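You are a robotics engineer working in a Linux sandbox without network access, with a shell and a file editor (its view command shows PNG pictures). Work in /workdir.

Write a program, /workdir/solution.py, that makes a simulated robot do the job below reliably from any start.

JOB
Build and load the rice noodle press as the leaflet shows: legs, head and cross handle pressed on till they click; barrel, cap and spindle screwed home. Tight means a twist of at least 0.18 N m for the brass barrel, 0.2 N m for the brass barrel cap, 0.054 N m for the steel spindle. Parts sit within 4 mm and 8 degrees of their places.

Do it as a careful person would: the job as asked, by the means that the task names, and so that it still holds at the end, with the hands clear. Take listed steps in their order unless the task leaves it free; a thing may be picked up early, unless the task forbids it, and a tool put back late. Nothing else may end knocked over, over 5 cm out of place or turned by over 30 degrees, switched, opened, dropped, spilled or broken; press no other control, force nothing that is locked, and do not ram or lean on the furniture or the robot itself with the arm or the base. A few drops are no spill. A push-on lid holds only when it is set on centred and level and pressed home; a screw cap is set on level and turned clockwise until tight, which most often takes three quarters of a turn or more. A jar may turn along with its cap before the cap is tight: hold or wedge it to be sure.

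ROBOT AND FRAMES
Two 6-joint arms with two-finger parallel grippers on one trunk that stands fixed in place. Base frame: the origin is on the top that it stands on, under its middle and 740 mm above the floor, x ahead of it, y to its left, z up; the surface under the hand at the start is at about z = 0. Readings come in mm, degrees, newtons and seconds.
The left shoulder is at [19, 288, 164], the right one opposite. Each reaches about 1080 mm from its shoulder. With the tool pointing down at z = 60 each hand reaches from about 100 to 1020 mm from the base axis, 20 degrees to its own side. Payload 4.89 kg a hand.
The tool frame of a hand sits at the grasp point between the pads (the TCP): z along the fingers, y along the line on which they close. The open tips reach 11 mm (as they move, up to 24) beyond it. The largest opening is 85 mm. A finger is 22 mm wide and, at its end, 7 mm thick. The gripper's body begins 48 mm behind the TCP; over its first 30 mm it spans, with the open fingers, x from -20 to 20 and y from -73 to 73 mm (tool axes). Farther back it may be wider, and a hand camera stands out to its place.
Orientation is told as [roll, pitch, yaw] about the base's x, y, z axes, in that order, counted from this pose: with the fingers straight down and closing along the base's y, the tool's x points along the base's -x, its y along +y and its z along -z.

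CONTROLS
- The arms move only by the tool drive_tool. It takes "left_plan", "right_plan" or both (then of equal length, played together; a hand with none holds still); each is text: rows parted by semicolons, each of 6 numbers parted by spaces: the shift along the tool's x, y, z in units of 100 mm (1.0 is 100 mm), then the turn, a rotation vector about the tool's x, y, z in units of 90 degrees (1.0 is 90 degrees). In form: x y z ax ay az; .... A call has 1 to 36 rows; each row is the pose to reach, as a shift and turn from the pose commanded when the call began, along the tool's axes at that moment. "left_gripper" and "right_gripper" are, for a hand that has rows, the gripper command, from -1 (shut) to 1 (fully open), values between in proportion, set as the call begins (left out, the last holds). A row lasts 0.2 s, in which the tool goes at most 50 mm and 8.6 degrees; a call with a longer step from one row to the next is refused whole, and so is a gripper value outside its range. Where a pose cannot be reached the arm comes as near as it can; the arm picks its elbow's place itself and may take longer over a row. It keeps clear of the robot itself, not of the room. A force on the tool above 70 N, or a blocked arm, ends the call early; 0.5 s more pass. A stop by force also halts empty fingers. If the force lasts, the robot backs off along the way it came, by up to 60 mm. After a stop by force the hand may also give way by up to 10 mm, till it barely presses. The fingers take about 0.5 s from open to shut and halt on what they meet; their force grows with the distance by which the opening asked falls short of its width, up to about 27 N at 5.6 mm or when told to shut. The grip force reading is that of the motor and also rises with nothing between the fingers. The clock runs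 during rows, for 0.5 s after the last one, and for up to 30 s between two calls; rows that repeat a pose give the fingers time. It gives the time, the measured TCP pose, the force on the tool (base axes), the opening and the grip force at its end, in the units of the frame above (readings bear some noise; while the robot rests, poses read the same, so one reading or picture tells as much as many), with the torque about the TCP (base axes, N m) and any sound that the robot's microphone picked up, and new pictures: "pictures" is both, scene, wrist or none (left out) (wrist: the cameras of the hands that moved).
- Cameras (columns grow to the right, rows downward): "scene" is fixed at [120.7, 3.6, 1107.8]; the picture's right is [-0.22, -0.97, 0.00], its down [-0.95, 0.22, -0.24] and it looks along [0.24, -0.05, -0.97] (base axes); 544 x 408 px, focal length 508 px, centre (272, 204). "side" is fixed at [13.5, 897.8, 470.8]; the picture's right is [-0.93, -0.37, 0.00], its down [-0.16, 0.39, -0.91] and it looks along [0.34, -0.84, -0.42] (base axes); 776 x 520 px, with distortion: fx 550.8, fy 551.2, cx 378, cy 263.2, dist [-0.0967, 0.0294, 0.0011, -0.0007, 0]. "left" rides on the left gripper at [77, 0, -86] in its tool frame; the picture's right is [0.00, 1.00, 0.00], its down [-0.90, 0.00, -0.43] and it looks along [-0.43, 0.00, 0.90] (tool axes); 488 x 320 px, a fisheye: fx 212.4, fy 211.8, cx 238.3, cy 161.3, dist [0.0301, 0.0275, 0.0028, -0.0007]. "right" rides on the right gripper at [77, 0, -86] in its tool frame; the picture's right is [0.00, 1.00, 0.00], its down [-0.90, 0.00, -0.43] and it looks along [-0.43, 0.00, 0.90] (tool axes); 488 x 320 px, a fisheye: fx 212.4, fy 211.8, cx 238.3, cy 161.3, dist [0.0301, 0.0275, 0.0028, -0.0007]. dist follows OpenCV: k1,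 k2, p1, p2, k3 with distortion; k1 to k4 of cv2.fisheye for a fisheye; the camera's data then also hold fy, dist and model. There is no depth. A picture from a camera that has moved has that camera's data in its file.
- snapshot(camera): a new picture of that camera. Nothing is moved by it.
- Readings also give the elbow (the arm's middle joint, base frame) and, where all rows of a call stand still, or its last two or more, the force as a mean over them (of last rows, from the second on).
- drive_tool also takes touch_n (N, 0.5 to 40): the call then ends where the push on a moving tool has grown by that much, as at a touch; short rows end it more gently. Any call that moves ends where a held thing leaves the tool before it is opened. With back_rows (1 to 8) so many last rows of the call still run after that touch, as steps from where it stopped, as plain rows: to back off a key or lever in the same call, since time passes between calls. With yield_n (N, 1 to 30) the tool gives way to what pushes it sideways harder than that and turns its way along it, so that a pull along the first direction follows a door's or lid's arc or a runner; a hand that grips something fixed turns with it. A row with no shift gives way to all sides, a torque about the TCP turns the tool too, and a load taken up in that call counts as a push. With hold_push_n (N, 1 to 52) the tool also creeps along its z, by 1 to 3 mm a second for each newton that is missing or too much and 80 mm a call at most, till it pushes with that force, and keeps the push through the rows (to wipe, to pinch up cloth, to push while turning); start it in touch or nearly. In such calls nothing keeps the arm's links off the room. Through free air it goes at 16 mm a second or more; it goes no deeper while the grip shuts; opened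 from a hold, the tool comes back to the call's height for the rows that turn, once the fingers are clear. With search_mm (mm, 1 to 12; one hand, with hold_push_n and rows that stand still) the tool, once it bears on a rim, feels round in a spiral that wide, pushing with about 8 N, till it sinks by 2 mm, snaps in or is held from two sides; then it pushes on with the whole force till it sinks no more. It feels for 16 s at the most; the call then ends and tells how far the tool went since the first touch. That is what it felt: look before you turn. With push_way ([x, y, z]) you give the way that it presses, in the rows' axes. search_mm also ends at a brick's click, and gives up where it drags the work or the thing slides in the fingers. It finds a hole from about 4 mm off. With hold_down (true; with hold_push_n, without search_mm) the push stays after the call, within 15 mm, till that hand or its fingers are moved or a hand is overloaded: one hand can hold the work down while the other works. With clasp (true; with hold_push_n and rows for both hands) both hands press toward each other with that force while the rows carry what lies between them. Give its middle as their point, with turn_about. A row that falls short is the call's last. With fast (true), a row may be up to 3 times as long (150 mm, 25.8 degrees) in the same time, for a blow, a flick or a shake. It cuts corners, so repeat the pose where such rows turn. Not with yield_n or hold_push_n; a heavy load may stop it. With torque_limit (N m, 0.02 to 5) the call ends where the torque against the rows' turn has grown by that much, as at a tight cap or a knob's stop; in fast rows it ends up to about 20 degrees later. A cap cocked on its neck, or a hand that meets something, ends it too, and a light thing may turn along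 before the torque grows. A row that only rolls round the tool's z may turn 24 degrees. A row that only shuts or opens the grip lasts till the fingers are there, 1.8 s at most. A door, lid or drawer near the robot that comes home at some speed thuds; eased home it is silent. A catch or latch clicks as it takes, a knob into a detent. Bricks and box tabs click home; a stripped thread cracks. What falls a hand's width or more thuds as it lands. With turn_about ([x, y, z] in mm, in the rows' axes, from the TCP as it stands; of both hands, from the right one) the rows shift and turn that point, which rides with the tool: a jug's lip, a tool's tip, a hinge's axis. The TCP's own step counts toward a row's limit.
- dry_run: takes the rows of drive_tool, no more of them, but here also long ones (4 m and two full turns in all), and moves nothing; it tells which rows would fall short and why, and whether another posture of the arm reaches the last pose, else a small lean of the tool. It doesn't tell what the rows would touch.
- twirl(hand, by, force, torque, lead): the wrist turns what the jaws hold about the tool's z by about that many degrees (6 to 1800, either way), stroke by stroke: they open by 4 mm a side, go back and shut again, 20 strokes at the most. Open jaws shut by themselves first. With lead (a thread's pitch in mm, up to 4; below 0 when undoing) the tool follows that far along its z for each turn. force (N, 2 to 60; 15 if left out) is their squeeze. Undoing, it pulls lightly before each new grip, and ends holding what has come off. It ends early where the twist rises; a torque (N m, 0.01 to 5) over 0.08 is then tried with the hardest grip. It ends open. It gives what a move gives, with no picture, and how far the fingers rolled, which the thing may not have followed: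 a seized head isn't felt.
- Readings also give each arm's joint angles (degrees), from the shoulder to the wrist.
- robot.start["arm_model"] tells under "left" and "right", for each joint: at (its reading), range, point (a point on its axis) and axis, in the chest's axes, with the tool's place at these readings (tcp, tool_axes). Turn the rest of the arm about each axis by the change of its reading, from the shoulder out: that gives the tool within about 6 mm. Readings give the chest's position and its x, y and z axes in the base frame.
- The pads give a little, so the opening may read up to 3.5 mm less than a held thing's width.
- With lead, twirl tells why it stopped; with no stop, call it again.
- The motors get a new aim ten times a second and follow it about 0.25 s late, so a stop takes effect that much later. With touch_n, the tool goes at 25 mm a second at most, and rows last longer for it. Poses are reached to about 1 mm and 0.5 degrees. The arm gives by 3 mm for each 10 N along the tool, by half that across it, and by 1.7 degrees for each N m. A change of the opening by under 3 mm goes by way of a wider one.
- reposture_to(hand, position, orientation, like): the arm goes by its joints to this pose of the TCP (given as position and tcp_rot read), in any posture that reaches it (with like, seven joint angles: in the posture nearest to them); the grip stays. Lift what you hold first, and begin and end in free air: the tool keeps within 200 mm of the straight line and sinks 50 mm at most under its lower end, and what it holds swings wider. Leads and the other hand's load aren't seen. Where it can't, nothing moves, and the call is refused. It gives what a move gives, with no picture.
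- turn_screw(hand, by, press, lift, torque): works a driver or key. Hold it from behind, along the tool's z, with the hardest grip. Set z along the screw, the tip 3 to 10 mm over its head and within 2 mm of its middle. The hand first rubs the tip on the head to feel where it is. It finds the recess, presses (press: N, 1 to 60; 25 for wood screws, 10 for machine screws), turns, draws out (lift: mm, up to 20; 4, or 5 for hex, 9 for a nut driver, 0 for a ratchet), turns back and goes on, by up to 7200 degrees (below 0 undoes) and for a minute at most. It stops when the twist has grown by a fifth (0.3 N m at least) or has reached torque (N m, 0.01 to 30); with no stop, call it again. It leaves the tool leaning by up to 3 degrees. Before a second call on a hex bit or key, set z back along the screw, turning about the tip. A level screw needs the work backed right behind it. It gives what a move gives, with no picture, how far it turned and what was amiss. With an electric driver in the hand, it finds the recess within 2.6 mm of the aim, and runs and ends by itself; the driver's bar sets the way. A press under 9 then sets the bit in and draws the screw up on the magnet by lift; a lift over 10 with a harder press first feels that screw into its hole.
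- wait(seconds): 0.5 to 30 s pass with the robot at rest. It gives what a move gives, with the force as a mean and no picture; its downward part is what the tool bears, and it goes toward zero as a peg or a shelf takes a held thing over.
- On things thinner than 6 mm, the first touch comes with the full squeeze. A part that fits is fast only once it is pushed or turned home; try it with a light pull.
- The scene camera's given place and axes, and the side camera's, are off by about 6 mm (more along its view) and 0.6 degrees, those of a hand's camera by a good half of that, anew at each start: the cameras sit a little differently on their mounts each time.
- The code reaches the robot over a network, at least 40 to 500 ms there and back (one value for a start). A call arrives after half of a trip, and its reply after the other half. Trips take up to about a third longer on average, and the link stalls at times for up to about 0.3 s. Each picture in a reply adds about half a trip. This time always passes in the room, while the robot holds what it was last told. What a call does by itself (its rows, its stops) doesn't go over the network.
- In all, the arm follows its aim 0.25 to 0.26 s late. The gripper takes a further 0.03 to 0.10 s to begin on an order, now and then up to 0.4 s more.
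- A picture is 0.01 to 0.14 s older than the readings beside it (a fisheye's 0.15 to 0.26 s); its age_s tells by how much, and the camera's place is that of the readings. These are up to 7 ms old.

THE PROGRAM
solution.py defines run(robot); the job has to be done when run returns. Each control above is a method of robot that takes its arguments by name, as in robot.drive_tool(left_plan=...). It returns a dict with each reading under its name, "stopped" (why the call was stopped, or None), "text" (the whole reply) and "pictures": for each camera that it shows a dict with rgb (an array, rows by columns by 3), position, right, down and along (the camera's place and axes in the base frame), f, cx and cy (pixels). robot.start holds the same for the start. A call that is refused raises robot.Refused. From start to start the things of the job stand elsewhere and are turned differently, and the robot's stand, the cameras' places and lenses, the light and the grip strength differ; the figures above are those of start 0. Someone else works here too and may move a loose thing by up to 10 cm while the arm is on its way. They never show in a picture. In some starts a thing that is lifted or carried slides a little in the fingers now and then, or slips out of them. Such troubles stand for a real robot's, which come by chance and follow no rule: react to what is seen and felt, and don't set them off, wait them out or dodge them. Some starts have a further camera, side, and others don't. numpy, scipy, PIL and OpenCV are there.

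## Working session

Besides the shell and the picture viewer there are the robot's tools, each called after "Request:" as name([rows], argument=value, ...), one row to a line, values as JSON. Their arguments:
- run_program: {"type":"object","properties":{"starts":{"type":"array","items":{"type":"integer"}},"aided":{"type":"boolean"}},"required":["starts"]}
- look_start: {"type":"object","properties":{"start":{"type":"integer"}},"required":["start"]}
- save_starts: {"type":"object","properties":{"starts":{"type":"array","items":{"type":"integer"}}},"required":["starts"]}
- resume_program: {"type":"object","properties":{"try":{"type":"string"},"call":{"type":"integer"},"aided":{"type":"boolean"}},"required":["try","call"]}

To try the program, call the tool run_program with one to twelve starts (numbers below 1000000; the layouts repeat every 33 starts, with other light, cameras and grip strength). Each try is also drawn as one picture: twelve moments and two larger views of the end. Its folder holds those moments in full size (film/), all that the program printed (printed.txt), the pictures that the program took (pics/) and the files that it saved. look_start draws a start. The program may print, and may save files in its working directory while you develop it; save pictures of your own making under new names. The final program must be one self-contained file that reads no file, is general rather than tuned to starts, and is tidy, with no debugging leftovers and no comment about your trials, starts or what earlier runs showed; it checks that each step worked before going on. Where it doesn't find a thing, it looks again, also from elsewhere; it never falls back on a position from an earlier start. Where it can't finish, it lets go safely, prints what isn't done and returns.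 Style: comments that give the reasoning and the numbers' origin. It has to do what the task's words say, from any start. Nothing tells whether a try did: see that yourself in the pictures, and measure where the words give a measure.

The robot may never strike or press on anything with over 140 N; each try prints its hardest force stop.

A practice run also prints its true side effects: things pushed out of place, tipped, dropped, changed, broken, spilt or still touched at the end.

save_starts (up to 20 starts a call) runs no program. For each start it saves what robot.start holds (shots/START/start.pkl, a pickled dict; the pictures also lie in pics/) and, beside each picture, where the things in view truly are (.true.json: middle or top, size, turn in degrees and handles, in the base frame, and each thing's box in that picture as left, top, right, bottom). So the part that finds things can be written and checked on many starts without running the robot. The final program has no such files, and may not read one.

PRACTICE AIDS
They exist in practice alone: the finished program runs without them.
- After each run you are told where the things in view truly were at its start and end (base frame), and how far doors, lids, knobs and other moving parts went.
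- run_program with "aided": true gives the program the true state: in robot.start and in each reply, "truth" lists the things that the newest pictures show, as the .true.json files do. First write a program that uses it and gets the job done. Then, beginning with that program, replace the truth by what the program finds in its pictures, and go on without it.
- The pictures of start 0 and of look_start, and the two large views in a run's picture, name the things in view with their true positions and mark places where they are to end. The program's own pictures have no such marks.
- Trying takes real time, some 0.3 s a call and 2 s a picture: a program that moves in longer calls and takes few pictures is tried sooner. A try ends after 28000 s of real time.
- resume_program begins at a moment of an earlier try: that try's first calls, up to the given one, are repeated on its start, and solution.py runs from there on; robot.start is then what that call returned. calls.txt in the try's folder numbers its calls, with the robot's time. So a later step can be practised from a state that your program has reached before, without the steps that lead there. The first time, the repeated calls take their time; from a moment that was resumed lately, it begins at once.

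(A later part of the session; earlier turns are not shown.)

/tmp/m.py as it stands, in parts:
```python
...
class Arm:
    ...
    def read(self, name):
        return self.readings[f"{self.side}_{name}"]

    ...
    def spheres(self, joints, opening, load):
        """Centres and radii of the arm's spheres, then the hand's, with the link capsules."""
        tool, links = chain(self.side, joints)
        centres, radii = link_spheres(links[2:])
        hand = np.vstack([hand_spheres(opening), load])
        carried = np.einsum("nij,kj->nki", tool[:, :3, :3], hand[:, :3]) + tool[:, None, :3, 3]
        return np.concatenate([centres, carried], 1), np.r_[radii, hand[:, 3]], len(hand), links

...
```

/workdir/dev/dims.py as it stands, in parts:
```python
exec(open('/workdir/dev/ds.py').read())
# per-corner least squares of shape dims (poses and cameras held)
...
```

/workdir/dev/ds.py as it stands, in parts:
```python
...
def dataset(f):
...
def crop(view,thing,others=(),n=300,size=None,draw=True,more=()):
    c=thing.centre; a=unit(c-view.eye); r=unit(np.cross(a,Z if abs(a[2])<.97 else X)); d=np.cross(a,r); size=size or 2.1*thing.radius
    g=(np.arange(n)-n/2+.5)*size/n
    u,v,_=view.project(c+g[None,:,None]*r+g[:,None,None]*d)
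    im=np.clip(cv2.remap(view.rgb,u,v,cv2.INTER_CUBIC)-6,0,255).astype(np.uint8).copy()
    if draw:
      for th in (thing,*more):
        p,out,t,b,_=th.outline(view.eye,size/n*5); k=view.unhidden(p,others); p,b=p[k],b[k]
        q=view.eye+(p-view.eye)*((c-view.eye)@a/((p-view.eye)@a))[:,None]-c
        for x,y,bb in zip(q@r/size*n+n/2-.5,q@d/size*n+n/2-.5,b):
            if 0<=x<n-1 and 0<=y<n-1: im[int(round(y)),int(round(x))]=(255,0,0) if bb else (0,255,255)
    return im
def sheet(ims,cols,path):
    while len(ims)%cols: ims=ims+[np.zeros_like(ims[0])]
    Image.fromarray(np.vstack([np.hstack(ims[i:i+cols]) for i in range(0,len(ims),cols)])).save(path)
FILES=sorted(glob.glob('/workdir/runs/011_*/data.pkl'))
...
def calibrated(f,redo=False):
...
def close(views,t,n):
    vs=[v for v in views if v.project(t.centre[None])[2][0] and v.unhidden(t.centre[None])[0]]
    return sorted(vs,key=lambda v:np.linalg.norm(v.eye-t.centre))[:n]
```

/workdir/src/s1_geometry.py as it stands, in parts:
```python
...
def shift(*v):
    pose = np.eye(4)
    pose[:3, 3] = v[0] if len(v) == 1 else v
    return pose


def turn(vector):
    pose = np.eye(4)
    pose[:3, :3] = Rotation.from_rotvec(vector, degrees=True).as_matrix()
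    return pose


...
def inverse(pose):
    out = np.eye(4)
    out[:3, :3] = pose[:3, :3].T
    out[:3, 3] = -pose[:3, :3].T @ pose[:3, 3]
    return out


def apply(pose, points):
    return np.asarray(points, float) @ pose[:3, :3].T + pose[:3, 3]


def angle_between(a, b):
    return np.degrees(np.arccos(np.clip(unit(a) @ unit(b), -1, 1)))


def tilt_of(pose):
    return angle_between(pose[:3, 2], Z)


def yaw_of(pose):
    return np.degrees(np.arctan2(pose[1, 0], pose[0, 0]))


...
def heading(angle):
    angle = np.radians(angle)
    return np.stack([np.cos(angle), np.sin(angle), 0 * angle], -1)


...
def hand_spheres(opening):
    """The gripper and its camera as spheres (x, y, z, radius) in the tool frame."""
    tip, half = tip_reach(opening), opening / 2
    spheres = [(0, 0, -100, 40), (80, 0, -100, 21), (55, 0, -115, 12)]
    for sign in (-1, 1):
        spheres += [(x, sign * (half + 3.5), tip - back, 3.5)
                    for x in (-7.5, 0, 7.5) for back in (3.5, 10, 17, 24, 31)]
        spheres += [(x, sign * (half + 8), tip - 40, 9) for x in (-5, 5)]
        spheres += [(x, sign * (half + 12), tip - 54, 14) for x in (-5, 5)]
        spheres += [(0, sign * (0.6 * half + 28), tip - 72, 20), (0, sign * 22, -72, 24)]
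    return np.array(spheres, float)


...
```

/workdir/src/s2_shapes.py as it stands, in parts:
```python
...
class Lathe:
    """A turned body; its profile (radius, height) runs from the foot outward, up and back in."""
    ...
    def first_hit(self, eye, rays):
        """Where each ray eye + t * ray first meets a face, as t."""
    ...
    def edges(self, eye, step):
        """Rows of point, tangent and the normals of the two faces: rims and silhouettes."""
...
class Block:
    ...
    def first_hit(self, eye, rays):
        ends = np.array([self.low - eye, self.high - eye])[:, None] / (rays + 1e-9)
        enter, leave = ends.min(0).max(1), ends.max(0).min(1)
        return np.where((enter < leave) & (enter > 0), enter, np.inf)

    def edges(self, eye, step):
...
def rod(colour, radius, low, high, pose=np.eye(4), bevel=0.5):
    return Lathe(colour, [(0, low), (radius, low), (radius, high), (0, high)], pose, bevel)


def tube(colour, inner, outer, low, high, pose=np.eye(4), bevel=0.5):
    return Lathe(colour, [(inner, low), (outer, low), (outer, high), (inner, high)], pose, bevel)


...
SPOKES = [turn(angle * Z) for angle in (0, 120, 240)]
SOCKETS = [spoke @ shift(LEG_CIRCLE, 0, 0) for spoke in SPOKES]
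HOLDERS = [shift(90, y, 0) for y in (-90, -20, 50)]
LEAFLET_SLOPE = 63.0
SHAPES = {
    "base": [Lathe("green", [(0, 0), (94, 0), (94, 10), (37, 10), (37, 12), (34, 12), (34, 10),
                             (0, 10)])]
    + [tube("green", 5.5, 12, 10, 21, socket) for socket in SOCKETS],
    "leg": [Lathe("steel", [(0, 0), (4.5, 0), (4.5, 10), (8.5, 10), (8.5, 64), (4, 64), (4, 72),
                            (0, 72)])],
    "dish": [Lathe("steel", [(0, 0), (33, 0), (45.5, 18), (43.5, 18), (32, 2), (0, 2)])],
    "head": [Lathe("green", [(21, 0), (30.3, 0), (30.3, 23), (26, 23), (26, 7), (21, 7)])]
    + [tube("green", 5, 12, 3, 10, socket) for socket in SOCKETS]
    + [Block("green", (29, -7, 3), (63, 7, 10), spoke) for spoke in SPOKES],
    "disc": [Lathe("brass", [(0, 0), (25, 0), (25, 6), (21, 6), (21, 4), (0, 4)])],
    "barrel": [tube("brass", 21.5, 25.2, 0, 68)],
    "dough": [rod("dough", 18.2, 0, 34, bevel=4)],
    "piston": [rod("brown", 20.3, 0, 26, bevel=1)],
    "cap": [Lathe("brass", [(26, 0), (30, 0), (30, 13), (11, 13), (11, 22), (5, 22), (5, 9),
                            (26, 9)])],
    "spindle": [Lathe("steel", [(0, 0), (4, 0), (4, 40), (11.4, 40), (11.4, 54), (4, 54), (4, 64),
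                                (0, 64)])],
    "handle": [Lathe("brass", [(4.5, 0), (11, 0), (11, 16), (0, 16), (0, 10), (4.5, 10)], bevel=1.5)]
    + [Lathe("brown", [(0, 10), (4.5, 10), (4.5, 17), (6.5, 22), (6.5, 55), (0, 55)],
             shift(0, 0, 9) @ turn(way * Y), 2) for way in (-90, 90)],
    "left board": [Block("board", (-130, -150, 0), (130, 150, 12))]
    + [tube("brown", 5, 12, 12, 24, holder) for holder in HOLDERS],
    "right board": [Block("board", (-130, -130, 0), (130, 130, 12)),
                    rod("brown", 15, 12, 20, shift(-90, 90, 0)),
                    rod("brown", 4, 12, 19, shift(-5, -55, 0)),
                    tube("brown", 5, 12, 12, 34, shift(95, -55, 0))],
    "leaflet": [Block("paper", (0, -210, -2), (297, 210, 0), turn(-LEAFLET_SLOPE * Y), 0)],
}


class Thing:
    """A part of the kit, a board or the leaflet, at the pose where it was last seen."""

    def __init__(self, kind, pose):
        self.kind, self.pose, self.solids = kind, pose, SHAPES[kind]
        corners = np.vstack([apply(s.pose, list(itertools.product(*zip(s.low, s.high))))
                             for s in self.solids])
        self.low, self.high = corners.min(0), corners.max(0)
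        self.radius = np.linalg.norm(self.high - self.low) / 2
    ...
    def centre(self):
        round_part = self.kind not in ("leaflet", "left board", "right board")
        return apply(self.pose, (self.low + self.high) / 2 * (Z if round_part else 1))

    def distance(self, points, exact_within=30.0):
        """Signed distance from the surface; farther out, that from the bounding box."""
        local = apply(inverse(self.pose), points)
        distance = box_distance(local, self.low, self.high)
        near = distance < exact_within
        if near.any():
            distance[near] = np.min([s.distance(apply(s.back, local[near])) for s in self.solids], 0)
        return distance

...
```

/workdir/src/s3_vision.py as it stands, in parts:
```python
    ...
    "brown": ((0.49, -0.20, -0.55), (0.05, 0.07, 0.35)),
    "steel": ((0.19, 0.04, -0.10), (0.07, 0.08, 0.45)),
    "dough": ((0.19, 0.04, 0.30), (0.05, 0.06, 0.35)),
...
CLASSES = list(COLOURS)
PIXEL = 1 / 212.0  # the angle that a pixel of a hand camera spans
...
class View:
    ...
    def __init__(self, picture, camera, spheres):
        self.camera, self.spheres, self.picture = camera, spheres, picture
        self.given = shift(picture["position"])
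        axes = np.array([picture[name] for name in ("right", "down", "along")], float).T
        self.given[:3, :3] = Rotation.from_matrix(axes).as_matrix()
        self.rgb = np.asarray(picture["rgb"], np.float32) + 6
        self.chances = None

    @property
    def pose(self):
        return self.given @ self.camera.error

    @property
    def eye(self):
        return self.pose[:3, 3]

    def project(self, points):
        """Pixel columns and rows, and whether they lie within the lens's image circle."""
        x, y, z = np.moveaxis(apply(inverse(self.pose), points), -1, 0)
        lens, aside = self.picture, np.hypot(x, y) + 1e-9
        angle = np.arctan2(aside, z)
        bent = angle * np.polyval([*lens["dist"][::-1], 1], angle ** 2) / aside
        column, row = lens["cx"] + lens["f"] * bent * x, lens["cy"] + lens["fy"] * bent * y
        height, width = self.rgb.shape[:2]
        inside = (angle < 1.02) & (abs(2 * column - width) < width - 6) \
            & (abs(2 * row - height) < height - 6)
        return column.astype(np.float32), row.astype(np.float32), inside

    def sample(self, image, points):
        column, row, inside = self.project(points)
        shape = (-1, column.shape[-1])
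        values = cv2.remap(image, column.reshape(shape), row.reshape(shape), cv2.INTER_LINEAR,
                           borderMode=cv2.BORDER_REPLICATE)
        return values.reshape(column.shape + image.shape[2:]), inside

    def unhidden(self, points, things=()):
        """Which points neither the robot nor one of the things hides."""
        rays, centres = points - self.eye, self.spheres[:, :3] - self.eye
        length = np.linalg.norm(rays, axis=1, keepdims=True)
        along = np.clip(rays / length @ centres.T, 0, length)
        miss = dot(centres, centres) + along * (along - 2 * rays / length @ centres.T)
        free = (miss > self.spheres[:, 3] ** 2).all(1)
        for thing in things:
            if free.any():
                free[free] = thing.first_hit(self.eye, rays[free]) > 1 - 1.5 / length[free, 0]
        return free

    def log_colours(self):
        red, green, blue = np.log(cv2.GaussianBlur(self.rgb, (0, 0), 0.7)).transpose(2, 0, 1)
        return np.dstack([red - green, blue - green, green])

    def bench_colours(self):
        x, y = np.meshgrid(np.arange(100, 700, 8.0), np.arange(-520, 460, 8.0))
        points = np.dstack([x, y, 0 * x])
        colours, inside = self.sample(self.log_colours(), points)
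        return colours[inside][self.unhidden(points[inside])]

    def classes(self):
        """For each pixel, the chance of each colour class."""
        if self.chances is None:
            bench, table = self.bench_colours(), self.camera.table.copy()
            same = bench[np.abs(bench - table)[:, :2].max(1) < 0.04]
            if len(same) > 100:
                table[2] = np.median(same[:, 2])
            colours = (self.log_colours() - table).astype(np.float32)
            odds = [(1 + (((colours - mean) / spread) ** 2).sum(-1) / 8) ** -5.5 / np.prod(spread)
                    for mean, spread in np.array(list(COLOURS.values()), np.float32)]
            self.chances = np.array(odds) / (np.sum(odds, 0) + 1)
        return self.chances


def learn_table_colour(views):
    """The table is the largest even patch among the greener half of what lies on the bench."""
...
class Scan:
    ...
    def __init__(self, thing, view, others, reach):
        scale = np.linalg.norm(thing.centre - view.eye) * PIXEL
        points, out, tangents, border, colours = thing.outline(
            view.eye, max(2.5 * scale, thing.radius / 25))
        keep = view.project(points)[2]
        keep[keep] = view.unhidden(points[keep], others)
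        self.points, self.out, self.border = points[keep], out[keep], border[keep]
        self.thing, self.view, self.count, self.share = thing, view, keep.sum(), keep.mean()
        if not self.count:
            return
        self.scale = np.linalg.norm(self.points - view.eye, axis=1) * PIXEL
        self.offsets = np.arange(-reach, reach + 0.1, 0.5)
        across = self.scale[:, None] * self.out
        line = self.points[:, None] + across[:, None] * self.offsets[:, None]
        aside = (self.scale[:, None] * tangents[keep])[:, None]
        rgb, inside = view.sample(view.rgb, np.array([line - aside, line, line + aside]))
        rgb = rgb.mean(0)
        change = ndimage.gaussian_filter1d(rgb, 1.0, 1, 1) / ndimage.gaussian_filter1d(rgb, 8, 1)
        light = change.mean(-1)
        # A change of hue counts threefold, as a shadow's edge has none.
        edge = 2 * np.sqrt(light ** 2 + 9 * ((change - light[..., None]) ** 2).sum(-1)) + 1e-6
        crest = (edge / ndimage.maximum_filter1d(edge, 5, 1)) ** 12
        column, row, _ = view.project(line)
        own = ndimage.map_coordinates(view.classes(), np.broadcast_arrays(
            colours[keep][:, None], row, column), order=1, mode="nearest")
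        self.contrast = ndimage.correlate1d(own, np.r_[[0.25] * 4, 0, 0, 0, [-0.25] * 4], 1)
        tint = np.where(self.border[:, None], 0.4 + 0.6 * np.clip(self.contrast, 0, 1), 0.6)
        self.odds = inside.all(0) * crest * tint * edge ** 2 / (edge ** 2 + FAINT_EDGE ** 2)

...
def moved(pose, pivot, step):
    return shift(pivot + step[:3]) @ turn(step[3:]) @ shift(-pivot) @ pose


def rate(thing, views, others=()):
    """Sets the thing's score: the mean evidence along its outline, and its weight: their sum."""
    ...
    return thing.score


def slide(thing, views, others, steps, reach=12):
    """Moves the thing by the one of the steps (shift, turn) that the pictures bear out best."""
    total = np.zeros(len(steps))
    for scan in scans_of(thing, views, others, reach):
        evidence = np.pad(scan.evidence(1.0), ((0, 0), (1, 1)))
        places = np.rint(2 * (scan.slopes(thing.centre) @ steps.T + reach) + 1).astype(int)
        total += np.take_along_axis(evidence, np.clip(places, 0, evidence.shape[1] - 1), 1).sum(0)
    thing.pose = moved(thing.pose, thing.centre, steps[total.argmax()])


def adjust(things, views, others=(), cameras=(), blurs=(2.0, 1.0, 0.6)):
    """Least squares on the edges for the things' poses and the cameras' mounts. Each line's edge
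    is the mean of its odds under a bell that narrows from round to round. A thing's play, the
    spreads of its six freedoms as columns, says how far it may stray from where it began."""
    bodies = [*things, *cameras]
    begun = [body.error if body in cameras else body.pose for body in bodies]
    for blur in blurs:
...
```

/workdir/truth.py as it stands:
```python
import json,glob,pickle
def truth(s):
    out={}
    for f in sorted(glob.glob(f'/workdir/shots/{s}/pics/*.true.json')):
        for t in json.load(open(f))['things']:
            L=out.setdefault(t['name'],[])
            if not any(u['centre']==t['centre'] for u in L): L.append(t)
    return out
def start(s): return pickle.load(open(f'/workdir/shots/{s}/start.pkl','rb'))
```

```bash
cd /workdir && python3 - <<'E'
from truth import *
import collections
D=collections.defaultdict(list)
for s in range(33):
    for n,L in truth(s).items():
        for t in L:
            if t['tilt']>0: D[n].append((s,t['tilt'],t['foot_top_z']))
for n in D: print(n,D[n])
E
python3 - <<'E'
s=open('/workdir/src/s2_shapes.py').read()
a=s.index('SHAPES = {'); b=s.index('class Thing:')
s=s[:a]+'''SHAPES = {
    "base": [Lathe("green", [(0, 0), (94, 0), (94, 10), (37.5, 10), (37.5, 12.3), (34.7, 12.3),
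                             (34.7, 10), (0, 10)], bevel=0.8)]
    + [tube("green", 5.9, 12.2, 10, 21, socket) for socket in SOCKETS],
    "leg": [Lathe("pale", [(0, 0), (4.5, 0), (4.5, 10), (8.5, 10), (8.5, 63.5), (4.1, 63.5),
                           (4.1, 72), (0, 72)])],
    "dish": [Lathe("pale", [(0, 0), (33.5, 0), (46.2, 18.4), (44.6, 18.4), (32.8, 2), (0, 2)])],
    "head": [Lathe("green", [(20.3, 0), (30, 0), (30, 23), (26.4, 23), (26.4, 7), (20.3, 7)], bevel=1)]
    + [tube("green", 4.9, 11.7, 3, 9, socket) for socket in SOCKETS]
    + [Block("green", (29, -7.7, 3.5), (63, 7.7, 8.7), spoke) for spoke in SPOKES],
    "disc": [Lathe("brass", [(0, 0), (25, 0), (25, 6), (21, 6), (21, 4.2), (0, 4.2)])],
    "barrel": [tube("brass", 21.9, 25.1, 0, 68)],
    "dough": [rod("pale", 18.2, 0, 34, bevel=4.5)],
    "piston": [rod("brown", 20.3, 0, 26, bevel=1.3)],
    "cap": [Lathe("brass", [(26, 0), (30, 0), (30, 13), (11, 13), (11, 22), (5.3, 22), (5.3, 9),
                            (26, 9)], bevel=0.8)],
    "spindle": [Lathe("pale", [(0, 0), (4.3, 0), (4.3, 39.7), (11.4, 39.7), (11.4, 54.3), (4.1, 54.3),
                               (4.1, 64), (0, 64)])],
    "handle": [Lathe("brass", [(4.5, 0), (10.9, 0), (10.9, 15.6), (0, 15.6), (0, 10), (4.5, 10)], bevel=1.5)]
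    + [Lathe("brown", [(0, 10), (4.5, 10), (4.5, 17), (6.6, 22), (6.6, 55), (0, 55)],
             shift(0, 0, 9) @ turn(way * Y), 2) for way in (-90, 90)],
    "left board": [Block("board", (-130.2, -150.2, 1.5), (130.2, 150.2, 12), bevel=1.5)]
    + [tube("brown", 5, 12.3, 12, 24, holder) for holder in HOLDERS],
    "right board": [Block("board", (-130.2, -130.2, 1.5), (130.2, 130.2, 12), bevel=1.5),
                    rod("brown", 15, 12, 20, POSTS["disc"]), rod("brown", 4, 12, 19, POSTS["handle"]),
                    tube("brown", 5, 12, 12, 34, shift(85, -40, 0))],
    "leaflet": [Block("pale", (0, -210, -2), (297, 210, 0), turn(-LEAFLET_SLOPE * Y), 0)],
}


'''+s[b:]
s=s.replace("LEAFLET_SLOPE = 63.0\n",'POSTS = {"disc": shift(-90, 90, 0), "handle": shift(-5, -55, 0) @ turn(90 * Z)}\nLEAFLET_SLOPE = 63.0\n')
open('/workdir/src/s2_shapes.py','w').write(s)
s=open('/workdir/src/s3_vision.py').read()
a=s.index('    "steel": (('); b=s.index('}\nCLASSES')
s=s[:a]+'    "pale": ((0.19, 0.04, 0.10), (0.06, 0.07, 0.55)),\n'+s[b:]
s=s.replace("self.camera, self.spheres, self.picture = camera, spheres, picture","self.camera, self.picture = camera, picture")
s=s.replace('''        self.chances = None

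''','''        self.chances = None
        self.robot_depth = np.full(self.rgb.shape[:2], 9999, np.float32)
        depths = np.linalg.norm(spheres[:, :3] - self.eye, axis=1)
        columns, rows, _ = self.project(spheres[:, :3])
        for k in np.argsort(-depths):
            size = 1.08 * np.arcsin(min(1, spheres[k, 3] / depths[k])) / PIXEL
            cv2.circle(self.robot_depth, (int(columns[k]), int(rows[k])), int(size + 1), depths[k], -1)

''',1)
a=s.index('    def unhidden('); b=s.index('    def log_colours')
s=s[:a]+'''    def sees(self, points, things=()):
        """Which points lie in the picture, hidden neither by the robot nor by one of the things."""
        column, row, free = self.project(points)
        rays = points - self.eye
        length = np.linalg.norm(rays, axis=-1)
        free[free] = self.robot_depth[row[free].astype(int), column[free].astype(int)] > length[free]
        for thing in things:
            if free.any():
                free[free] = thing.first_hit(self.eye, rays[free]) > 1 - 1.5 / length[free]
        return free

'''+s[b:]
s=s.replace('''        colours, inside = self.sample(self.log_colours(), points)
        return colours[inside][self.unhidden(points[inside])]
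''','''        return self.sample(self.log_colours(), points)[0][self.sees(points)]
''')
s=s.replace('''        keep = view.project(points)[2]
        keep[keep] = view.unhidden(points[keep], others)
''','''        keep = view.sees(points, others)
''')
s=s.replace("inside = (angle < 1.02)","inside = (angle < 1.06)")
open('/workdir/src/s3_vision.py','w').write(s)
s=open('/workdir/dev/ds.py').read()
s=s.replace("view.unhidden(p,others)","view.sees(p,others)").replace("v.project(t.centre[None])[2][0] and v.unhidden(t.centre[None])[0]","v.sees(t.centre[None])[0]")
open('/workdir/dev/ds.py','w').write(s)
E
cat > /tmp/b.py <<'E'
exec(open('/workdir/dev/ds.py').read())
ims=[]
for k in (2,4):
  views,cams,things=dataset(FILES[k])
  for v in (views[1],views[4],views[20]):
    im=np.clip(v.rgb-6,0,255).astype(np.uint8); m=(v.robot_depth<9999).astype(np.uint8); e=cv2.morphologyEx(m,cv2.MORPH_GRADIENT,np.ones((2,2)))>0
    im[e]=(255,0,0); ims.append(im)
    r=np.hypot(*np.meshgrid(np.arange(488)-v.picture['cx'],np.arange(320)-v.picture['cy'])); print(r[(v.rgb.max(-1)<=6.5)&(r>200)].min(), v.picture['f']*1.06*np.polyval([*v.picture['dist'][::-1],1],1.06**2))
  for v in (views[1],views[4],views[20]):
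    pal=np.array([(60,140,90),(220,180,120),(0,70,0),(255,220,0),(130,50,20),(255,255,255)])
    ims.append(np.einsum('khw,kc->hwc',v.classes(),pal).astype(np.uint8))
sheet(ims,3,'/tmp/a.png')
E
python3 /tmp/b.py
```

```text
wooden piston [(1, 34, [-5.0, 48.0]), (3, 35, [-3.0, 45.0]), (10, 32, [-5.0, 47.0]), (14, 26, [-4.0, 44.0]), (17, 24, [-4.0, 43.0]), (22, 36, [-5.0, 48.0]), (23, 32, [-5.0, 47.0]), (30, 22, [-2.0, 40.0])]
three-armed press head [(1, 8, [-8.0, 41.0]), (11, 8, [-1.0, 50.0]), (12, 6, [-6.0, 37.0]), (22, 8, [-3.0, 43.0]), (24, 9, [-1.0, 52.0]), (27, 8, [-4.0, 45.0]), (29, 9, [-7.0, 47.0])]
noodle dish [(2, 20, [-10.0, 51.0]), (5, 16, [-8.0, 45.0]), (10, 14, [-3.0, 38.0]), (11, 10, [-4.0, 34.0]), (15, 11, [-5.0, 36.0]), (17, 20, [-8.0, 50.0]), (23, 16, [-7.0, 44.0]), (32, 12, [-3.0, 35.0])]
brass barrel [(8, 90, [-5.0, 55.0]), (13, 90, [-5.0, 55.0]), (16, 16, [-3.0, 82.0]), (18, 90, [-5.0, 55.0]), (24, 90, [-5.0, 55.0]), (30, 16, [-1.0, 79.0])]
rice dough roll [(11, 90, [-6.0, 42.0]), (26, 90, [-4.0, 40.0]), (28, 25, [-5.0, 48.0])]
brass barrel cap [(14, 17, [-3.0, 42.0]), (22, 16, [-3.0, 40.0])]
steel spindle [(20, 81, [-9.0, 28.0])]
258.46117696861165 241.21807398660442
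258.46117696861165 241.21807398660442
259.28166151889724 241.21807398660442
259.19679781972616 241.21807398660442
259.22457445234625 241.21807398660442
258.8771523329164 241.21807398660442
```

View /tmp/a.png

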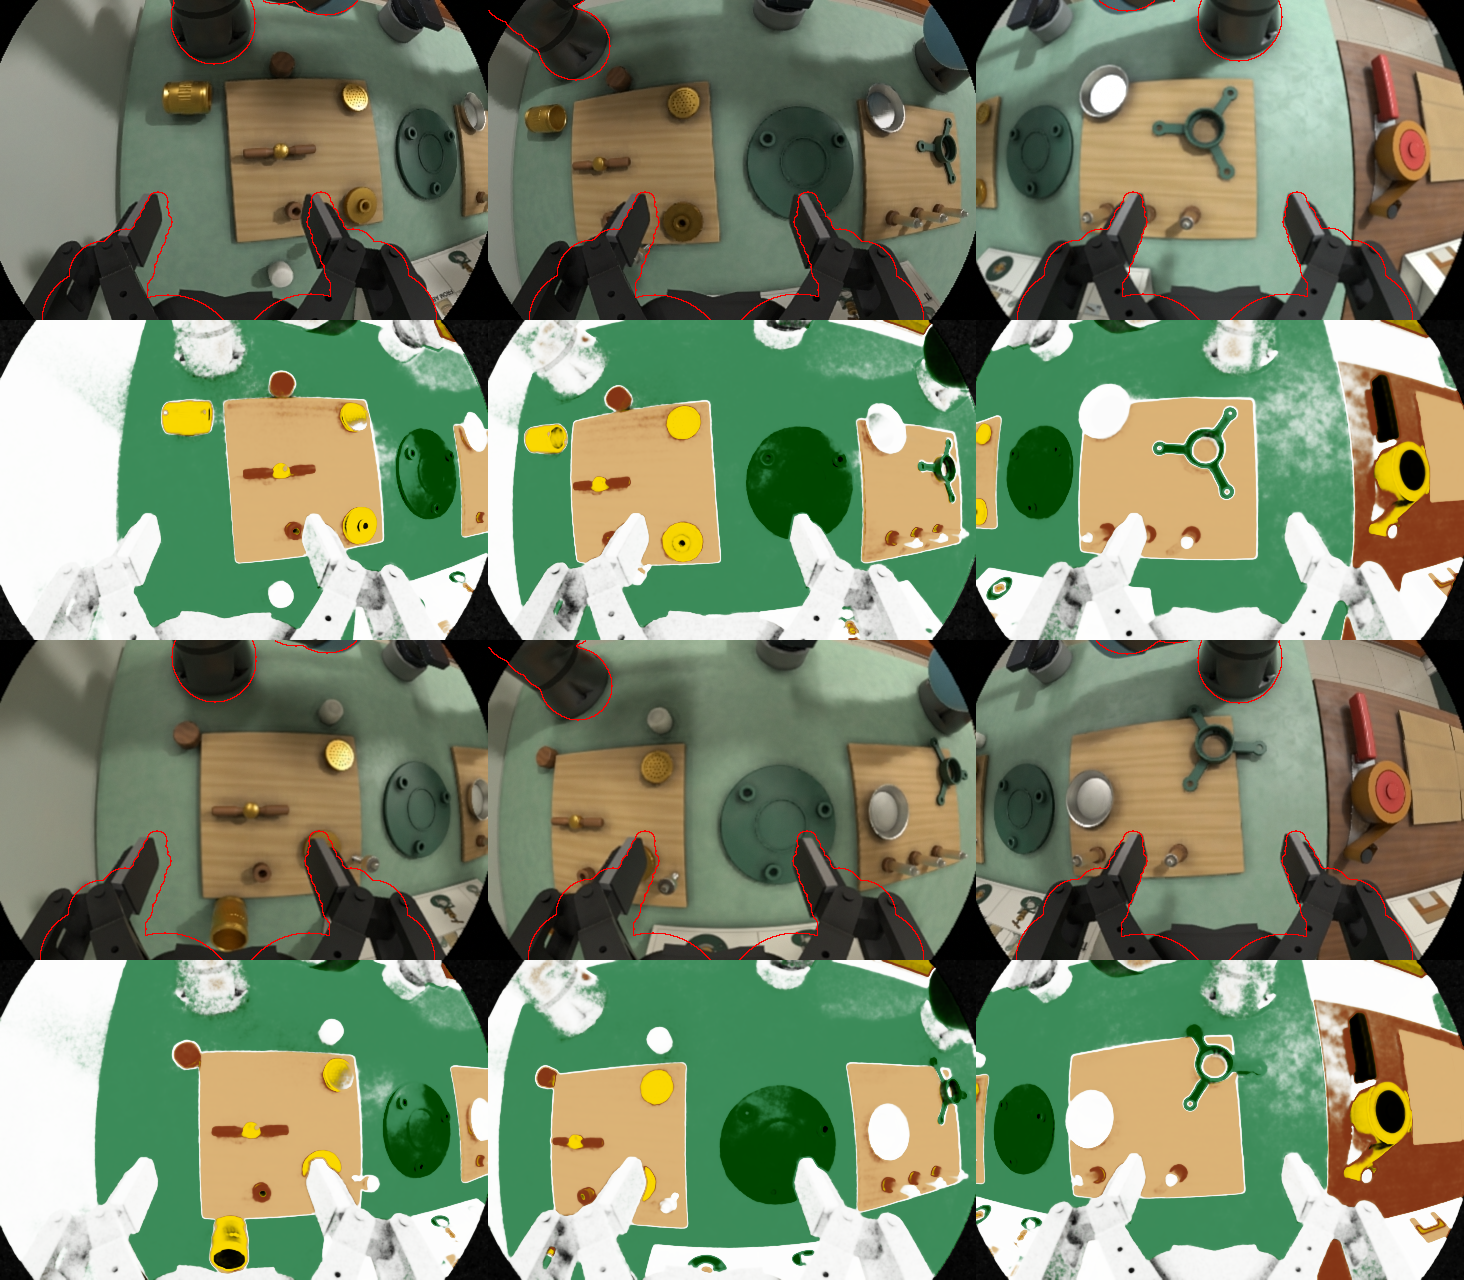

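```bash
cd /workdir && python3 - <<'E'
s=open('/workdir/src/s1_geometry.py').read()
s=s.replace("(0, sign * 22, -72, 24)]","(0, sign * 22, -72, 24),\n                    (8, sign * 12, -65, 14)]")
open('/workdir/src/s1_geometry.py','w').write(s)
s=open('/workdir/src/s3_vision.py').read()
s=s.replace('''(0.06, 0.07, 0.55)),
''','''(0.06, 0.07, 0.55)),
    "sheen": ((0.06, 0.01, 0.20), (0.035, 0.035, 0.25)),
    "dark": ((0.15, 0.03, -1.60), (0.08, 0.08, 0.35)),
''').replace("angle < 1.06","angle < 1.09")
s=s.replace('''            self.chances = np.array(odds) / (np.sum(odds, 0) + 1)
''','''            self.chances = np.array(odds) / (np.sum(odds, 0) + 1)
            # Where wood and green blur into each other, a thin pale seam arises.
            pale = self.chances[CLASSES.index("pale")]
            pale[:] = cv2.morphologyEx(pale, cv2.MORPH_OPEN, np.ones((3, 3)))
''')
s+='''

# ---------------------------------------------------------------------------------- finding

class Votes:
    """For each point of a grid, how well the views agree on each colour class there."""

    def __init__(self, views, low, high, step):
        self.step = step
        self.axes = [np.arange(a, b + 1e-3, c) for a, b, c in zip(low, high, (step, step, 1.5 * step))]
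        x, y, z = self.axes
        self.points = np.stack(np.meshgrid(z, x, y, indexing="ij"), -1)[..., (1, 2, 0)]
        total, count = 0, 0
        for view in views:
            seen = view.sees(self.points)
            logs = np.log(0.15 + view.classes()).transpose(1, 2, 0)
            total = total + view.sample(logs, self.points)[0] * seen[..., None]
            count = count + seen[..., None]
        # The geometric mean carves away what only one line of sight supports.
        self.votes = (np.exp((total + 0.5 * np.log(0.3)) / (count + 0.5)) - 0.15).astype(np.float32)

    def strike(self, thing):
        """Takes out the votes that a thing already found accounts for."""
        near = np.linalg.norm(self.points - thing.centre, axis=-1) < thing.radius + 30
        near[near] = thing.distance(self.points[near]) < 5
        for solid in thing.solids:
            self.votes[near, CLASSES.index(solid.colour)] = 0

    def match(self, thing):
        """For each place on the bench: the votes inside the thing less those round it."""
        count = int((thing.radius + 25) / self.step)
        span = np.arange(-count, count + 1) * self.step
        heights = self.axes[2]
        points = np.stack(np.meshgrid(heights, span, span, indexing="ij"), -1)[..., (1, 2, 0)]
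        points[..., :2] += thing.centre[:2]
        local = apply(inverse(thing.pose), points).reshape(-1, 3)
        total = 0
        for colour in {solid.colour for solid in thing.solids}:
            distance = np.min([solid.distance(apply(solid.back, local)) for solid in thing.solids
                               if solid.colour == colour], 0).reshape(points.shape[:3])
            inside = distance < 0.6 * self.step
            around = (distance > 1.7 * self.step) & (distance < 3.7 * self.step)
            pattern = inside / (inside.sum() + 1e-9) - 0.8 * around / (around.sum() + 1e-9)
            share = 1 if colour == thing.solids[0].colour else 0.5
            for level in np.flatnonzero(pattern.any((1, 2))):
                total = total + share * cv2.filter2D(
                    self.votes[level, ..., CLASSES.index(colour)], -1, pattern[level],
                    borderType=cv2.BORDER_CONSTANT)
        return total

    def seeds(self, kind, poses, count, allowed=True):
        """The things of that kind that match best, in one of the poses shifted over the bench."""
        things = [Thing(kind, pose) for pose in poses]
        matches = np.array([self.match(thing) for thing in things]) * allowed
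        seeds = []
        for _ in range(count):
            k, i, j = np.unravel_index(matches.argmax(), matches.shape)
            if matches[k, i, j] < 0.04:
                break
            place = self.points[0, i, j]
            seeds.append(Thing(kind, shift((place - things[k].centre) * (X + Y)) @ poses[k]))
            seeds[-1].match = matches[k, i, j]
            alike = [angle_between(pose[:3, 2], poses[k][:3, 2]) < 40 for pose in poses]
            near = np.linalg.norm(self.points[0] - place, axis=-1) < 0.8 * things[k].radius
            matches *= 1 - np.outer(alike, near).reshape(matches.shape)
        return seeds
'''
open('/workdir/src/s3_vision.py','w').write(s)
E
cat > /tmp/b.py <<'E'
exec(open('/workdir/dev/ds.py').read())
ims=[]
for k in (2,4,5):
    views,cams,things=calibrated(FILES[k],True)
    t0=time.time()
    V=Votes([v for v in views if v.tag=='survey'],(40,-640,3),(660,620,87),4); print(time.time()-t0,V.votes.shape)
    pal=np.array([(0,0,0),(60,40,20),(0,255,0),(255,220,0),(255,60,20),(255,255,255),(0,0,0),(0,0,0)])
    for lv in (3,8):
        ims.append(cv2.resize(np.clip(V.votes[lv]@pal,0,255).astype(np.uint8)[::-1,::-1],None,fx=2,fy=2))
sheet(ims,2,'/tmp/a.png')
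E
python3 /tmp/b.py
```

```text
4.847253322601318 (15, 156, 316, 8)
3.979787588119507 (15, 156, 316, 8)
3.781466484069824 (15, 156, 316, 8)
```

View /tmp/a.png

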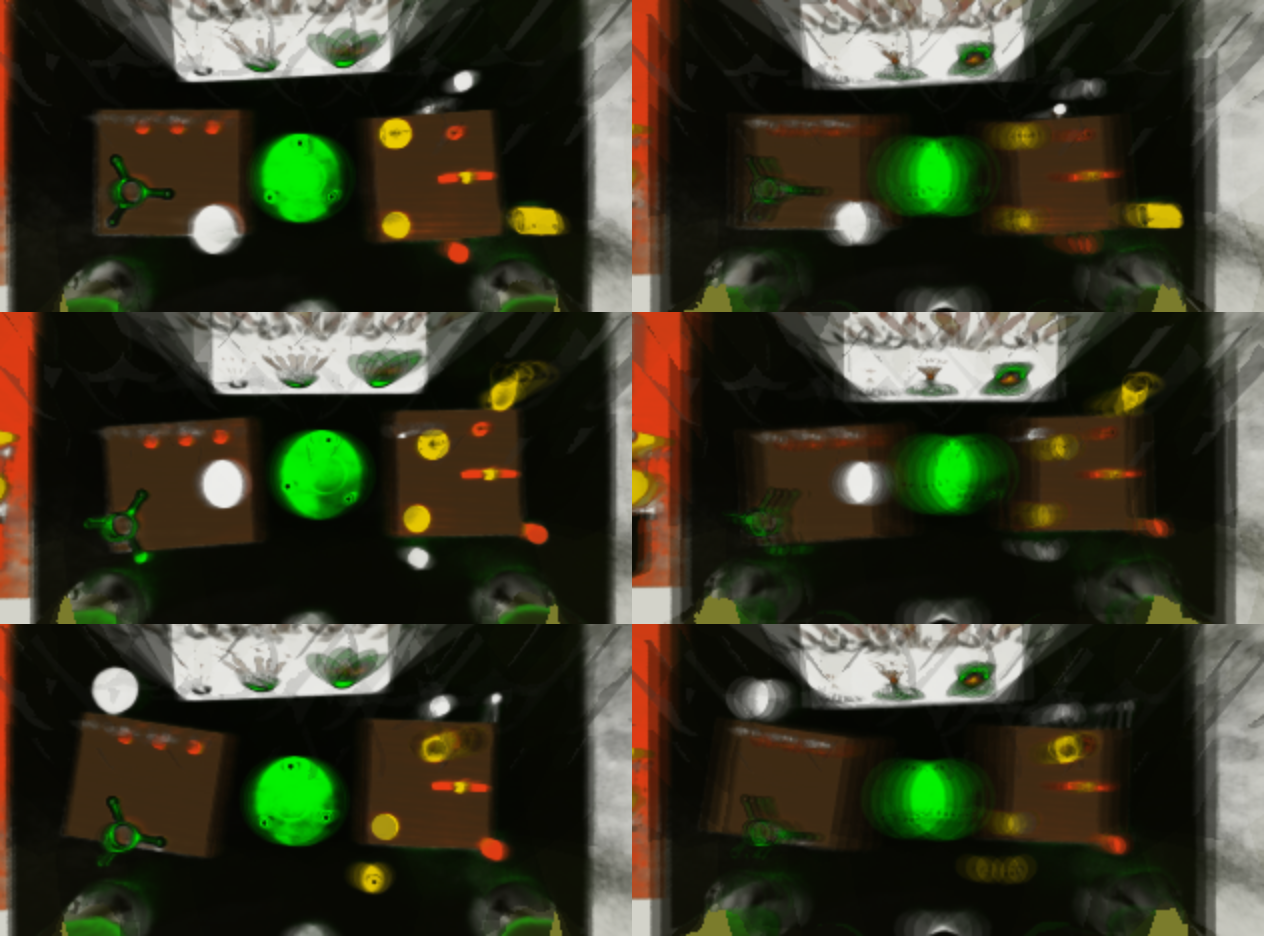

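```bash
cd /workdir && python3 - <<'E'
s=open('/workdir/src/s3_vision.py').read()
s=s.replace('''    thing.pose = moved(thing.pose, thing.centre, steps[total.argmax()])
''','''    thing.pose = moved(thing.pose, thing.centre, steps[total.argmax()])
    return total.max()


def grid(x=0, y=0, z=0, yaw=0, step=2.0):
    """Steps for slide, out to so many mm and degrees."""
    spans = [np.arange(-(span // step), span // step + 1) * step for span in (x, y, z, 0, 0, yaw)]
    return np.array(list(itertools.product(*spans)))
''')
s+='''

FLAT = np.diag([20, 20, 0.3, 0.3, 0.3, 20])  # the play of a thing that stands on a known level
LOOSE = np.diag([20, 20, 8, 12, 12, 20])
FIXTURES = ("base", "left board", "right board", "leaflet")
# How far a part leans with one side on a board's edge: 12 mm over most of its foot's width.
LEANS = {"dish": 15, "head": 7, "disc": 18, "barrel": 16, "dough": 25, "piston": 28, "cap": 16}
LEVELS = {"disc": (0, 12, 20), "handle": (0, 12, 19), "leg": (0, 12, 14)}  # table, board, post


def lowest(thing):
    return thing.surface(4.0)[:, 2].min()


def resting_poses(kind, dropped=False):
    """The ways a thing can rest on the bench; one that has fallen may lie any way up."""
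    if kind in FIXTURES:
        return [turn(yaw * Z) for yaw in ((0,) if kind == "base" else range(-24, 25, 4))]
    yaws = {"head": range(0, 120, 8), "handle": range(0, 180, 12)}.get(kind, (0,))
    turns = [turn(yaw * Z) for yaw in yaws]
    if dropped and kind in ("dish", "head", "disc", "cap", "handle", "spindle"):
        turns += [upright @ turn(180 * X) for upright in turns]
    if kind in ("barrel", "dough", "piston", "leg", "spindle") or kind == "handle" and dropped:
        circle = 360 if kind in ("spindle", "handle") else 180
        # The spindle lies on its knob and its tip, 9 degrees off the level.
        turns += [turn(yaw * Z) @ turn((81 if kind == "spindle" else 90) * X)
                  for yaw in range(0, circle, 15)]
    return [shift(0, 0, level - lowest(Thing(kind, pose))) @ pose for pose in turns
            for level in (LEVELS.get(kind, (0, 12)) if tilt_of(pose) < 1 else (0, 12))]


def nearest_views(thing, views, count):
    views = [view for view in views if view.sees(thing.centre + 0.4 * thing.radius * np.array(
        [X, -X, Y, -Y, 0 * Z])).sum() >= 3]
    return sorted(views, key=lambda view: np.linalg.norm(view.eye - thing.centre))[:count]


def refine(thing, views, others, blurs=(2.0, 1.0, 0.6)):
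    """Fits a thing on the bench; if it proves to stand flat, with the help of its level."""
    thing.play = FLAT if thing.kind in FIXTURES else LOOSE
    adjust([thing], views, others, blurs=blurs)
    rate(thing, views, others)
    foot = thing.pose[2, 3]
    level = min(LEVELS.get(thing.kind, (0, 12)), key=lambda level: abs(level - foot))
    if thing.kind not in FIXTURES and tilt_of(thing.pose) < 8 and abs(foot - level) < 5:
        flat = Thing(thing.kind, shift(*thing.centre[:2], level) @ turn(yaw_of(thing.pose) * Z))
        flat.play = FLAT
        adjust([flat], views, others, blurs=blurs[-2:])
        if rate(flat, views, others) > 0.9 * thing.score:
            thing.pose, thing.play, thing.score, thing.weight = flat.pose, FLAT, flat.score, flat.weight
    return thing


def variants(seed):
    """What the colours don't tell apart: the base's turn, a part's lean or which end is up."""
    if seed.kind == "base":
        steps = [yaw * Z for yaw in range(0, 120, 8)]
    elif seed.kind in LEANS and abs(seed.pose[2, 2]) > 0.9:
        steps = [0 * Z] + [LEANS[seed.kind] * heading(angle) for angle in range(0, 360, 45)]
    elif seed.kind in ("spindle", "leg", "barrel", "dough", "piston") and abs(seed.pose[2, 2]) < 0.5:
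        steps = [yaw * Z for yaw in (0, -12, 12) + (180,) * (seed.kind == "spindle")]
    else:
        steps = [0 * Z]
    return [Thing(seed.kind, moved(seed.pose, seed.centre, np.r_[0, 0, 0, step])) for step in steps]


def find(kind, votes, views, others, allowed=True, dropped=False):
    """The thing of that kind that the views bear out best, or None."""
    found = []
    for seed in votes.seeds(kind, resting_poses(kind, dropped), 5, allowed):
        near = nearest_views(seed, views, 5)
        steps = grid(10, 10, 0, 4) if kind in FIXTURES else grid(6, 6, 6, 4 * (kind in ("head", "handle")))
        tries = sorted(variants(seed), key=lambda thing: -slide(thing, near[:3], others, steps))
        for thing in tries[:2]:
            refine(thing, near, others, (4.0, 2.0, 1.0, 0.6) if kind in FIXTURES else (2.0, 1.0, 0.6))
            thing.match = seed.match
            if -4 < lowest(thing) < 24:
                found.append(thing)
    return found
'''
open('/workdir/src/s3_vision.py','w').write(s)
s=open('/workdir/src/s2_shapes.py').read()
s=s.replace('''    def distance(self, points, exact_within=30.0):''','''    def surface(self, step):
        """Points along all rims and edges, about a step apart."""
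        return np.vstack([apply(self.pose @ solid.pose, solid.edges(1e4 * X, step)[0])
                          for solid in self.solids])

    def distance(self, points, exact_within=30.0):''')
open('/workdir/src/s2_shapes.py','w').write(s)
E
cat > /tmp/b.py <<'E'
exec(open('/workdir/dev/ds.py').read())
for k in map(int,sys.argv[1:]):
    views,cams,things=calibrated(FILES[k]); print(FILES[k])
    vs=[v for v in views if v.tag=='survey']
    V=Votes(vs,(40,-640,3),(660,620,75),4); got=[]
    x,y=V.points[0,...,0],V.points[0,...,1]
    L=[t for t in things if t.kind=='leaflet'][0]; l=apply(inverse(L.pose),V.points[0]); ok=~((l[...,0]>0)&(abs(l[...,1])<210))&(y<560)&(y>-560)&(np.hypot(x-60,abs(y)-420)>80)&(np.hypot(x,y)>70)
    for kind in 'base,left board,right board,head,dish,barrel,cap,disc,handle,piston,dough,spindle'.split(','):
        t0=time.time(); F=find(kind,V,vs,got,ok&({'left board':y>0,'right board':y<0}.get(kind,True))); T=[t for t in things if t.kind==kind][0]
        F.sort(key=lambda t:-t.weight)
        if not F: print(kind,'NONE'); continue
        b=F[0]; tc=np.array(T.truth['centre']); err=np.linalg.norm((b.centre-(tc if kind!='head' else T.centre))[:2])
        rival=[t for t in F if np.linalg.norm(t.centre-b.centre)>10 or 30<angle_between(t.pose[:3,2],b.pose[:3,2])<150]
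        print('  %-11s %.1fs err %.1f dz %.1f tilt %.0f/%d m %.2f s %.2f w %.0f'%(kind,time.time()-t0,err,b.centre[2]-tc[2],tilt_of(b.pose),T.truth['tilt'],b.match,b.score,b.weight),' | rival m %.2f s %.2f w %.0f'%(rival[0].match,rival[0].score,rival[0].weight) if rival else '')
        got.append(b); V.strike(b)
E
(OMP_NUM_THREADS=1 python3 /tmp/b.py 2 3 > /tmp/o1 2>&1 & OMP_NUM_THREADS=1 python3 /tmp/b.py 5 6 >/tmp/o2 2>&1; wait; cat /tmp/o1 /tmp/o2)
```

```text
/workdir/runs/011_start41/data.pkl
  base        20.4s err 0.6 dz -0.5 tilt 0/0 m 0.43 s 0.71 w 1229  | rival m 0.09 s -0.04 w -66
  left board  9.7s err 0.4 dz 0.6 tilt 0/0 m 0.50 s 1.08 w 1057  | rival m 0.10 s 0.33 w 316
  right board 8.9s err 0.4 dz 0.5 tilt 0/0 m 0.48 s 1.35 w 1187  | rival m 0.09 s 0.24 w 231
  head        26.9s err 0.3 dz -0.7 tilt 0/0 m 0.12 s 0.62 w 1048  | rival m 0.20 s -0.01 w -18
  dish        6.4s err 2.2 dz 4.6 tilt 5/0 m 0.44 s 0.74 w 599  | rival m 0.17 s -0.04 w -21
  barrel      5.0s err 1.9 dz -1.3 tilt 91/90 m 0.38 s 1.02 w 378  | rival m 0.34 s 0.12 w 50
  cap         4.8s err 0.4 dz 0.1 tilt 0/0 m 0.52 s 0.94 w 530  | rival m 0.38 s 0.20 w 93
  disc        2.9s err 0.4 dz 1.3 tilt 8/0 m 0.51 s 0.45 w 214  | rival m 0.30 s 0.45 w 61
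  handle      8.2s err 0.2 dz -0.3 tilt 0/0 m 0.87 s 1.04 w 428  | rival m 0.62 s 0.09 w 9
  piston      4.8s err 0.4 dz -0.0 tilt 0/0 m 0.53 s 1.26 w 279  | rival m 0.24 s 0.20 w 45
  dough       4.4s err 0.5 dz 0.0 tilt 0/0 m 0.61 s 1.29 w 333  | rival m 0.62 s 0.76 w 188
  spindle     6.6s err 0.4 dz -0.0 tilt 0/0 m 0.49 s 0.80 w 235  | rival m 0.45 s 0.24 w 39
/workdir/runs/011_start44/data.pkl
  base        18.5s err 1.4 dz -0.5 tilt 0/0 m 0.41 s 0.76 w 1352  | rival m 0.09 s -0.03 w -48
  left board  10.1s err 0.5 dz 0.6 tilt 0/0 m 0.62 s 1.13 w 1083  | rival m 0.20 s -0.01 w -14
  right board 9.0s err 1.2 dz 0.7 tilt 0/0 m 0.49 s 1.20 w 1120  | rival m 0.13 s 0.23 w 248
  head        28.3s err 0.2 dz -3.0 tilt 8/8 m 0.28 s 0.58 w 848  | rival m 0.40 s 0.01 w 5
  dish        5.8s err 1.3 dz 1.9 tilt 6/10 m 0.40 s 0.71 w 581  | rival m 0.17 s 0.18 w 49
  barrel      6.6s err 1.1 dz 0.1 tilt 0/0 m 0.40 s 0.94 w 559  | rival m 0.26 s 0.32 w 127
  cap         5.0s err 1.4 dz 0.0 tilt 0/0 m 0.51 s 0.89 w 371  | rival m 0.37 s 0.17 w 80
  disc        4.3s err 1.5 dz 0.2 tilt 0/0 m 0.53 s 0.46 w 223  | rival m 0.27 s 0.07 w 24
  handle      9.3s err 1.0 dz -0.2 tilt 0/0 m 0.76 s 1.04 w 389  | rival m 0.58 s 0.38 w 110
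  piston      4.3s err 1.1 dz 0.8 tilt 77/0 m 0.53 s 0.94 w 217  | rival m 0.45 s 0.96 w 205
  dough       3.8s err 1.4 dz 1.2 tilt 92/90 m 0.57 s 1.25 w 237  | rival m 0.57 s 0.62 w 107
  spindle     6.5s err 851.0 dz -21.0 tilt 79/0 m 0.46 s 0.23 w 64  | rival m 0.50 s 0.11 w 31
/workdir/runs/011_start53/data.pkl
  base        21.7s err 0.7 dz -0.6 tilt 0/0 m 0.43 s 0.70 w 1223  | rival m 0.09 s -0.03 w -47
  left board  10.4s err 0.6 dz 0.6 tilt 0/0 m 0.54 s 1.25 w 1148  | rival m 0.09 s 0.37 w 346
  right board 8.1s err 0.7 dz 0.6 tilt 0/0 m 0.35 s 1.34 w 1245  | rival m 0.10 s 0.28 w 297
  head        27.0s err 0.4 dz -0.8 tilt 0/0 m 0.15 s 0.57 w 843  | rival m 0.29 s -0.01 w -13
  dish        5.2s err 1.5 dz -0.1 tilt 4/0 m 0.43 s 0.66 w 460  | rival m 0.16 s -0.03 w -20
  barrel      6.3s err 0.9 dz 0.1 tilt 0/0 m 0.40 s 0.90 w 585  | rival m 0.25 s 0.07 w 38
  cap         5.7s err 0.7 dz -0.0 tilt 0/0 m 0.52 s 0.97 w 437  | rival m 0.28 s 0.06 w 29
  disc        3.8s err 0.8 dz 2.8 tilt 6/0 m 0.42 s 0.54 w 295  | rival m 0.25 s 0.02 w 8
  handle      9.5s err 1.0 dz -0.2 tilt 0/0 m 0.87 s 1.04 w 407  | rival m 0.45 s 0.04 w 13
  piston      4.6s err 1.2 dz -0.0 tilt 0/0 m 0.47 s 1.33 w 328  | rival m 0.51 s 0.92 w 220
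  dough       4.7s err 1.1 dz 0.0 tilt 0/0 m 0.58 s 1.07 w 279  | rival m 0.60 s 0.65 w 150
  spindle     6.9s err 762.5 dz 16.2 tilt 83/81 m 0.50 s 0.17 w 37  | rival m 0.50 s 0.18 w 36
/workdir/runs/011_start55/data.pkl
  base        18.9s err 0.9 dz -0.5 tilt 0/0 m 0.35 s 0.68 w 1250  | rival m 0.09 s -0.01 w -15
  left board  10.3s err 0.5 dz 0.6 tilt 0/0 m 0.50 s 1.15 w 1088  | rival m 0.13 s 0.17 w 212
  right board 9.2s err 0.4 dz 0.7 tilt 0/0 m 0.47 s 1.24 w 1099  | rival m 0.13 s 0.28 w 247
  head        27.8s err 0.4 dz 1.7 tilt 8/8 m 0.39 s 0.68 w 1032  | rival m 0.17 s -0.02 w -38
  dish        5.0s err 1.6 dz 5.0 tilt 4/0 m 0.49 s 0.75 w 734  | rival m 0.19 s 0.10 w 38
  barrel      6.3s err 1.1 dz -0.0 tilt 0/0 m 0.36 s 0.89 w 378  | rival m 0.29 s 0.21 w 90
  cap         4.5s err 0.5 dz -1.2 tilt 17/16 m 0.46 s 0.94 w 429  | rival m 0.42 s 0.18 w 91
  disc        3.5s err 1.3 dz 2.1 tilt 3/0 m 0.57 s 0.54 w 271  | rival m 0.23 s 0.60 w 86
  handle      9.5s err 0.6 dz -0.2 tilt 0/0 m 0.86 s 1.05 w 382  | rival m 0.56 s 0.04 w 13
  piston      3.9s err 0.8 dz -1.8 tilt 34/36 m 0.42 s 1.27 w 199  | rival m 0.42 s 0.77 w 105
  dough       4.2s err 0.6 dz -0.0 tilt 0/0 m 0.61 s 1.49 w 384  | rival m 0.60 s 0.82 w 208
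  spindle     4.9s err 0.4 dz -0.0 tilt 0/0 m 0.40 s 0.72 w 191  | rival m 0.39 s 0.35 w 101
```

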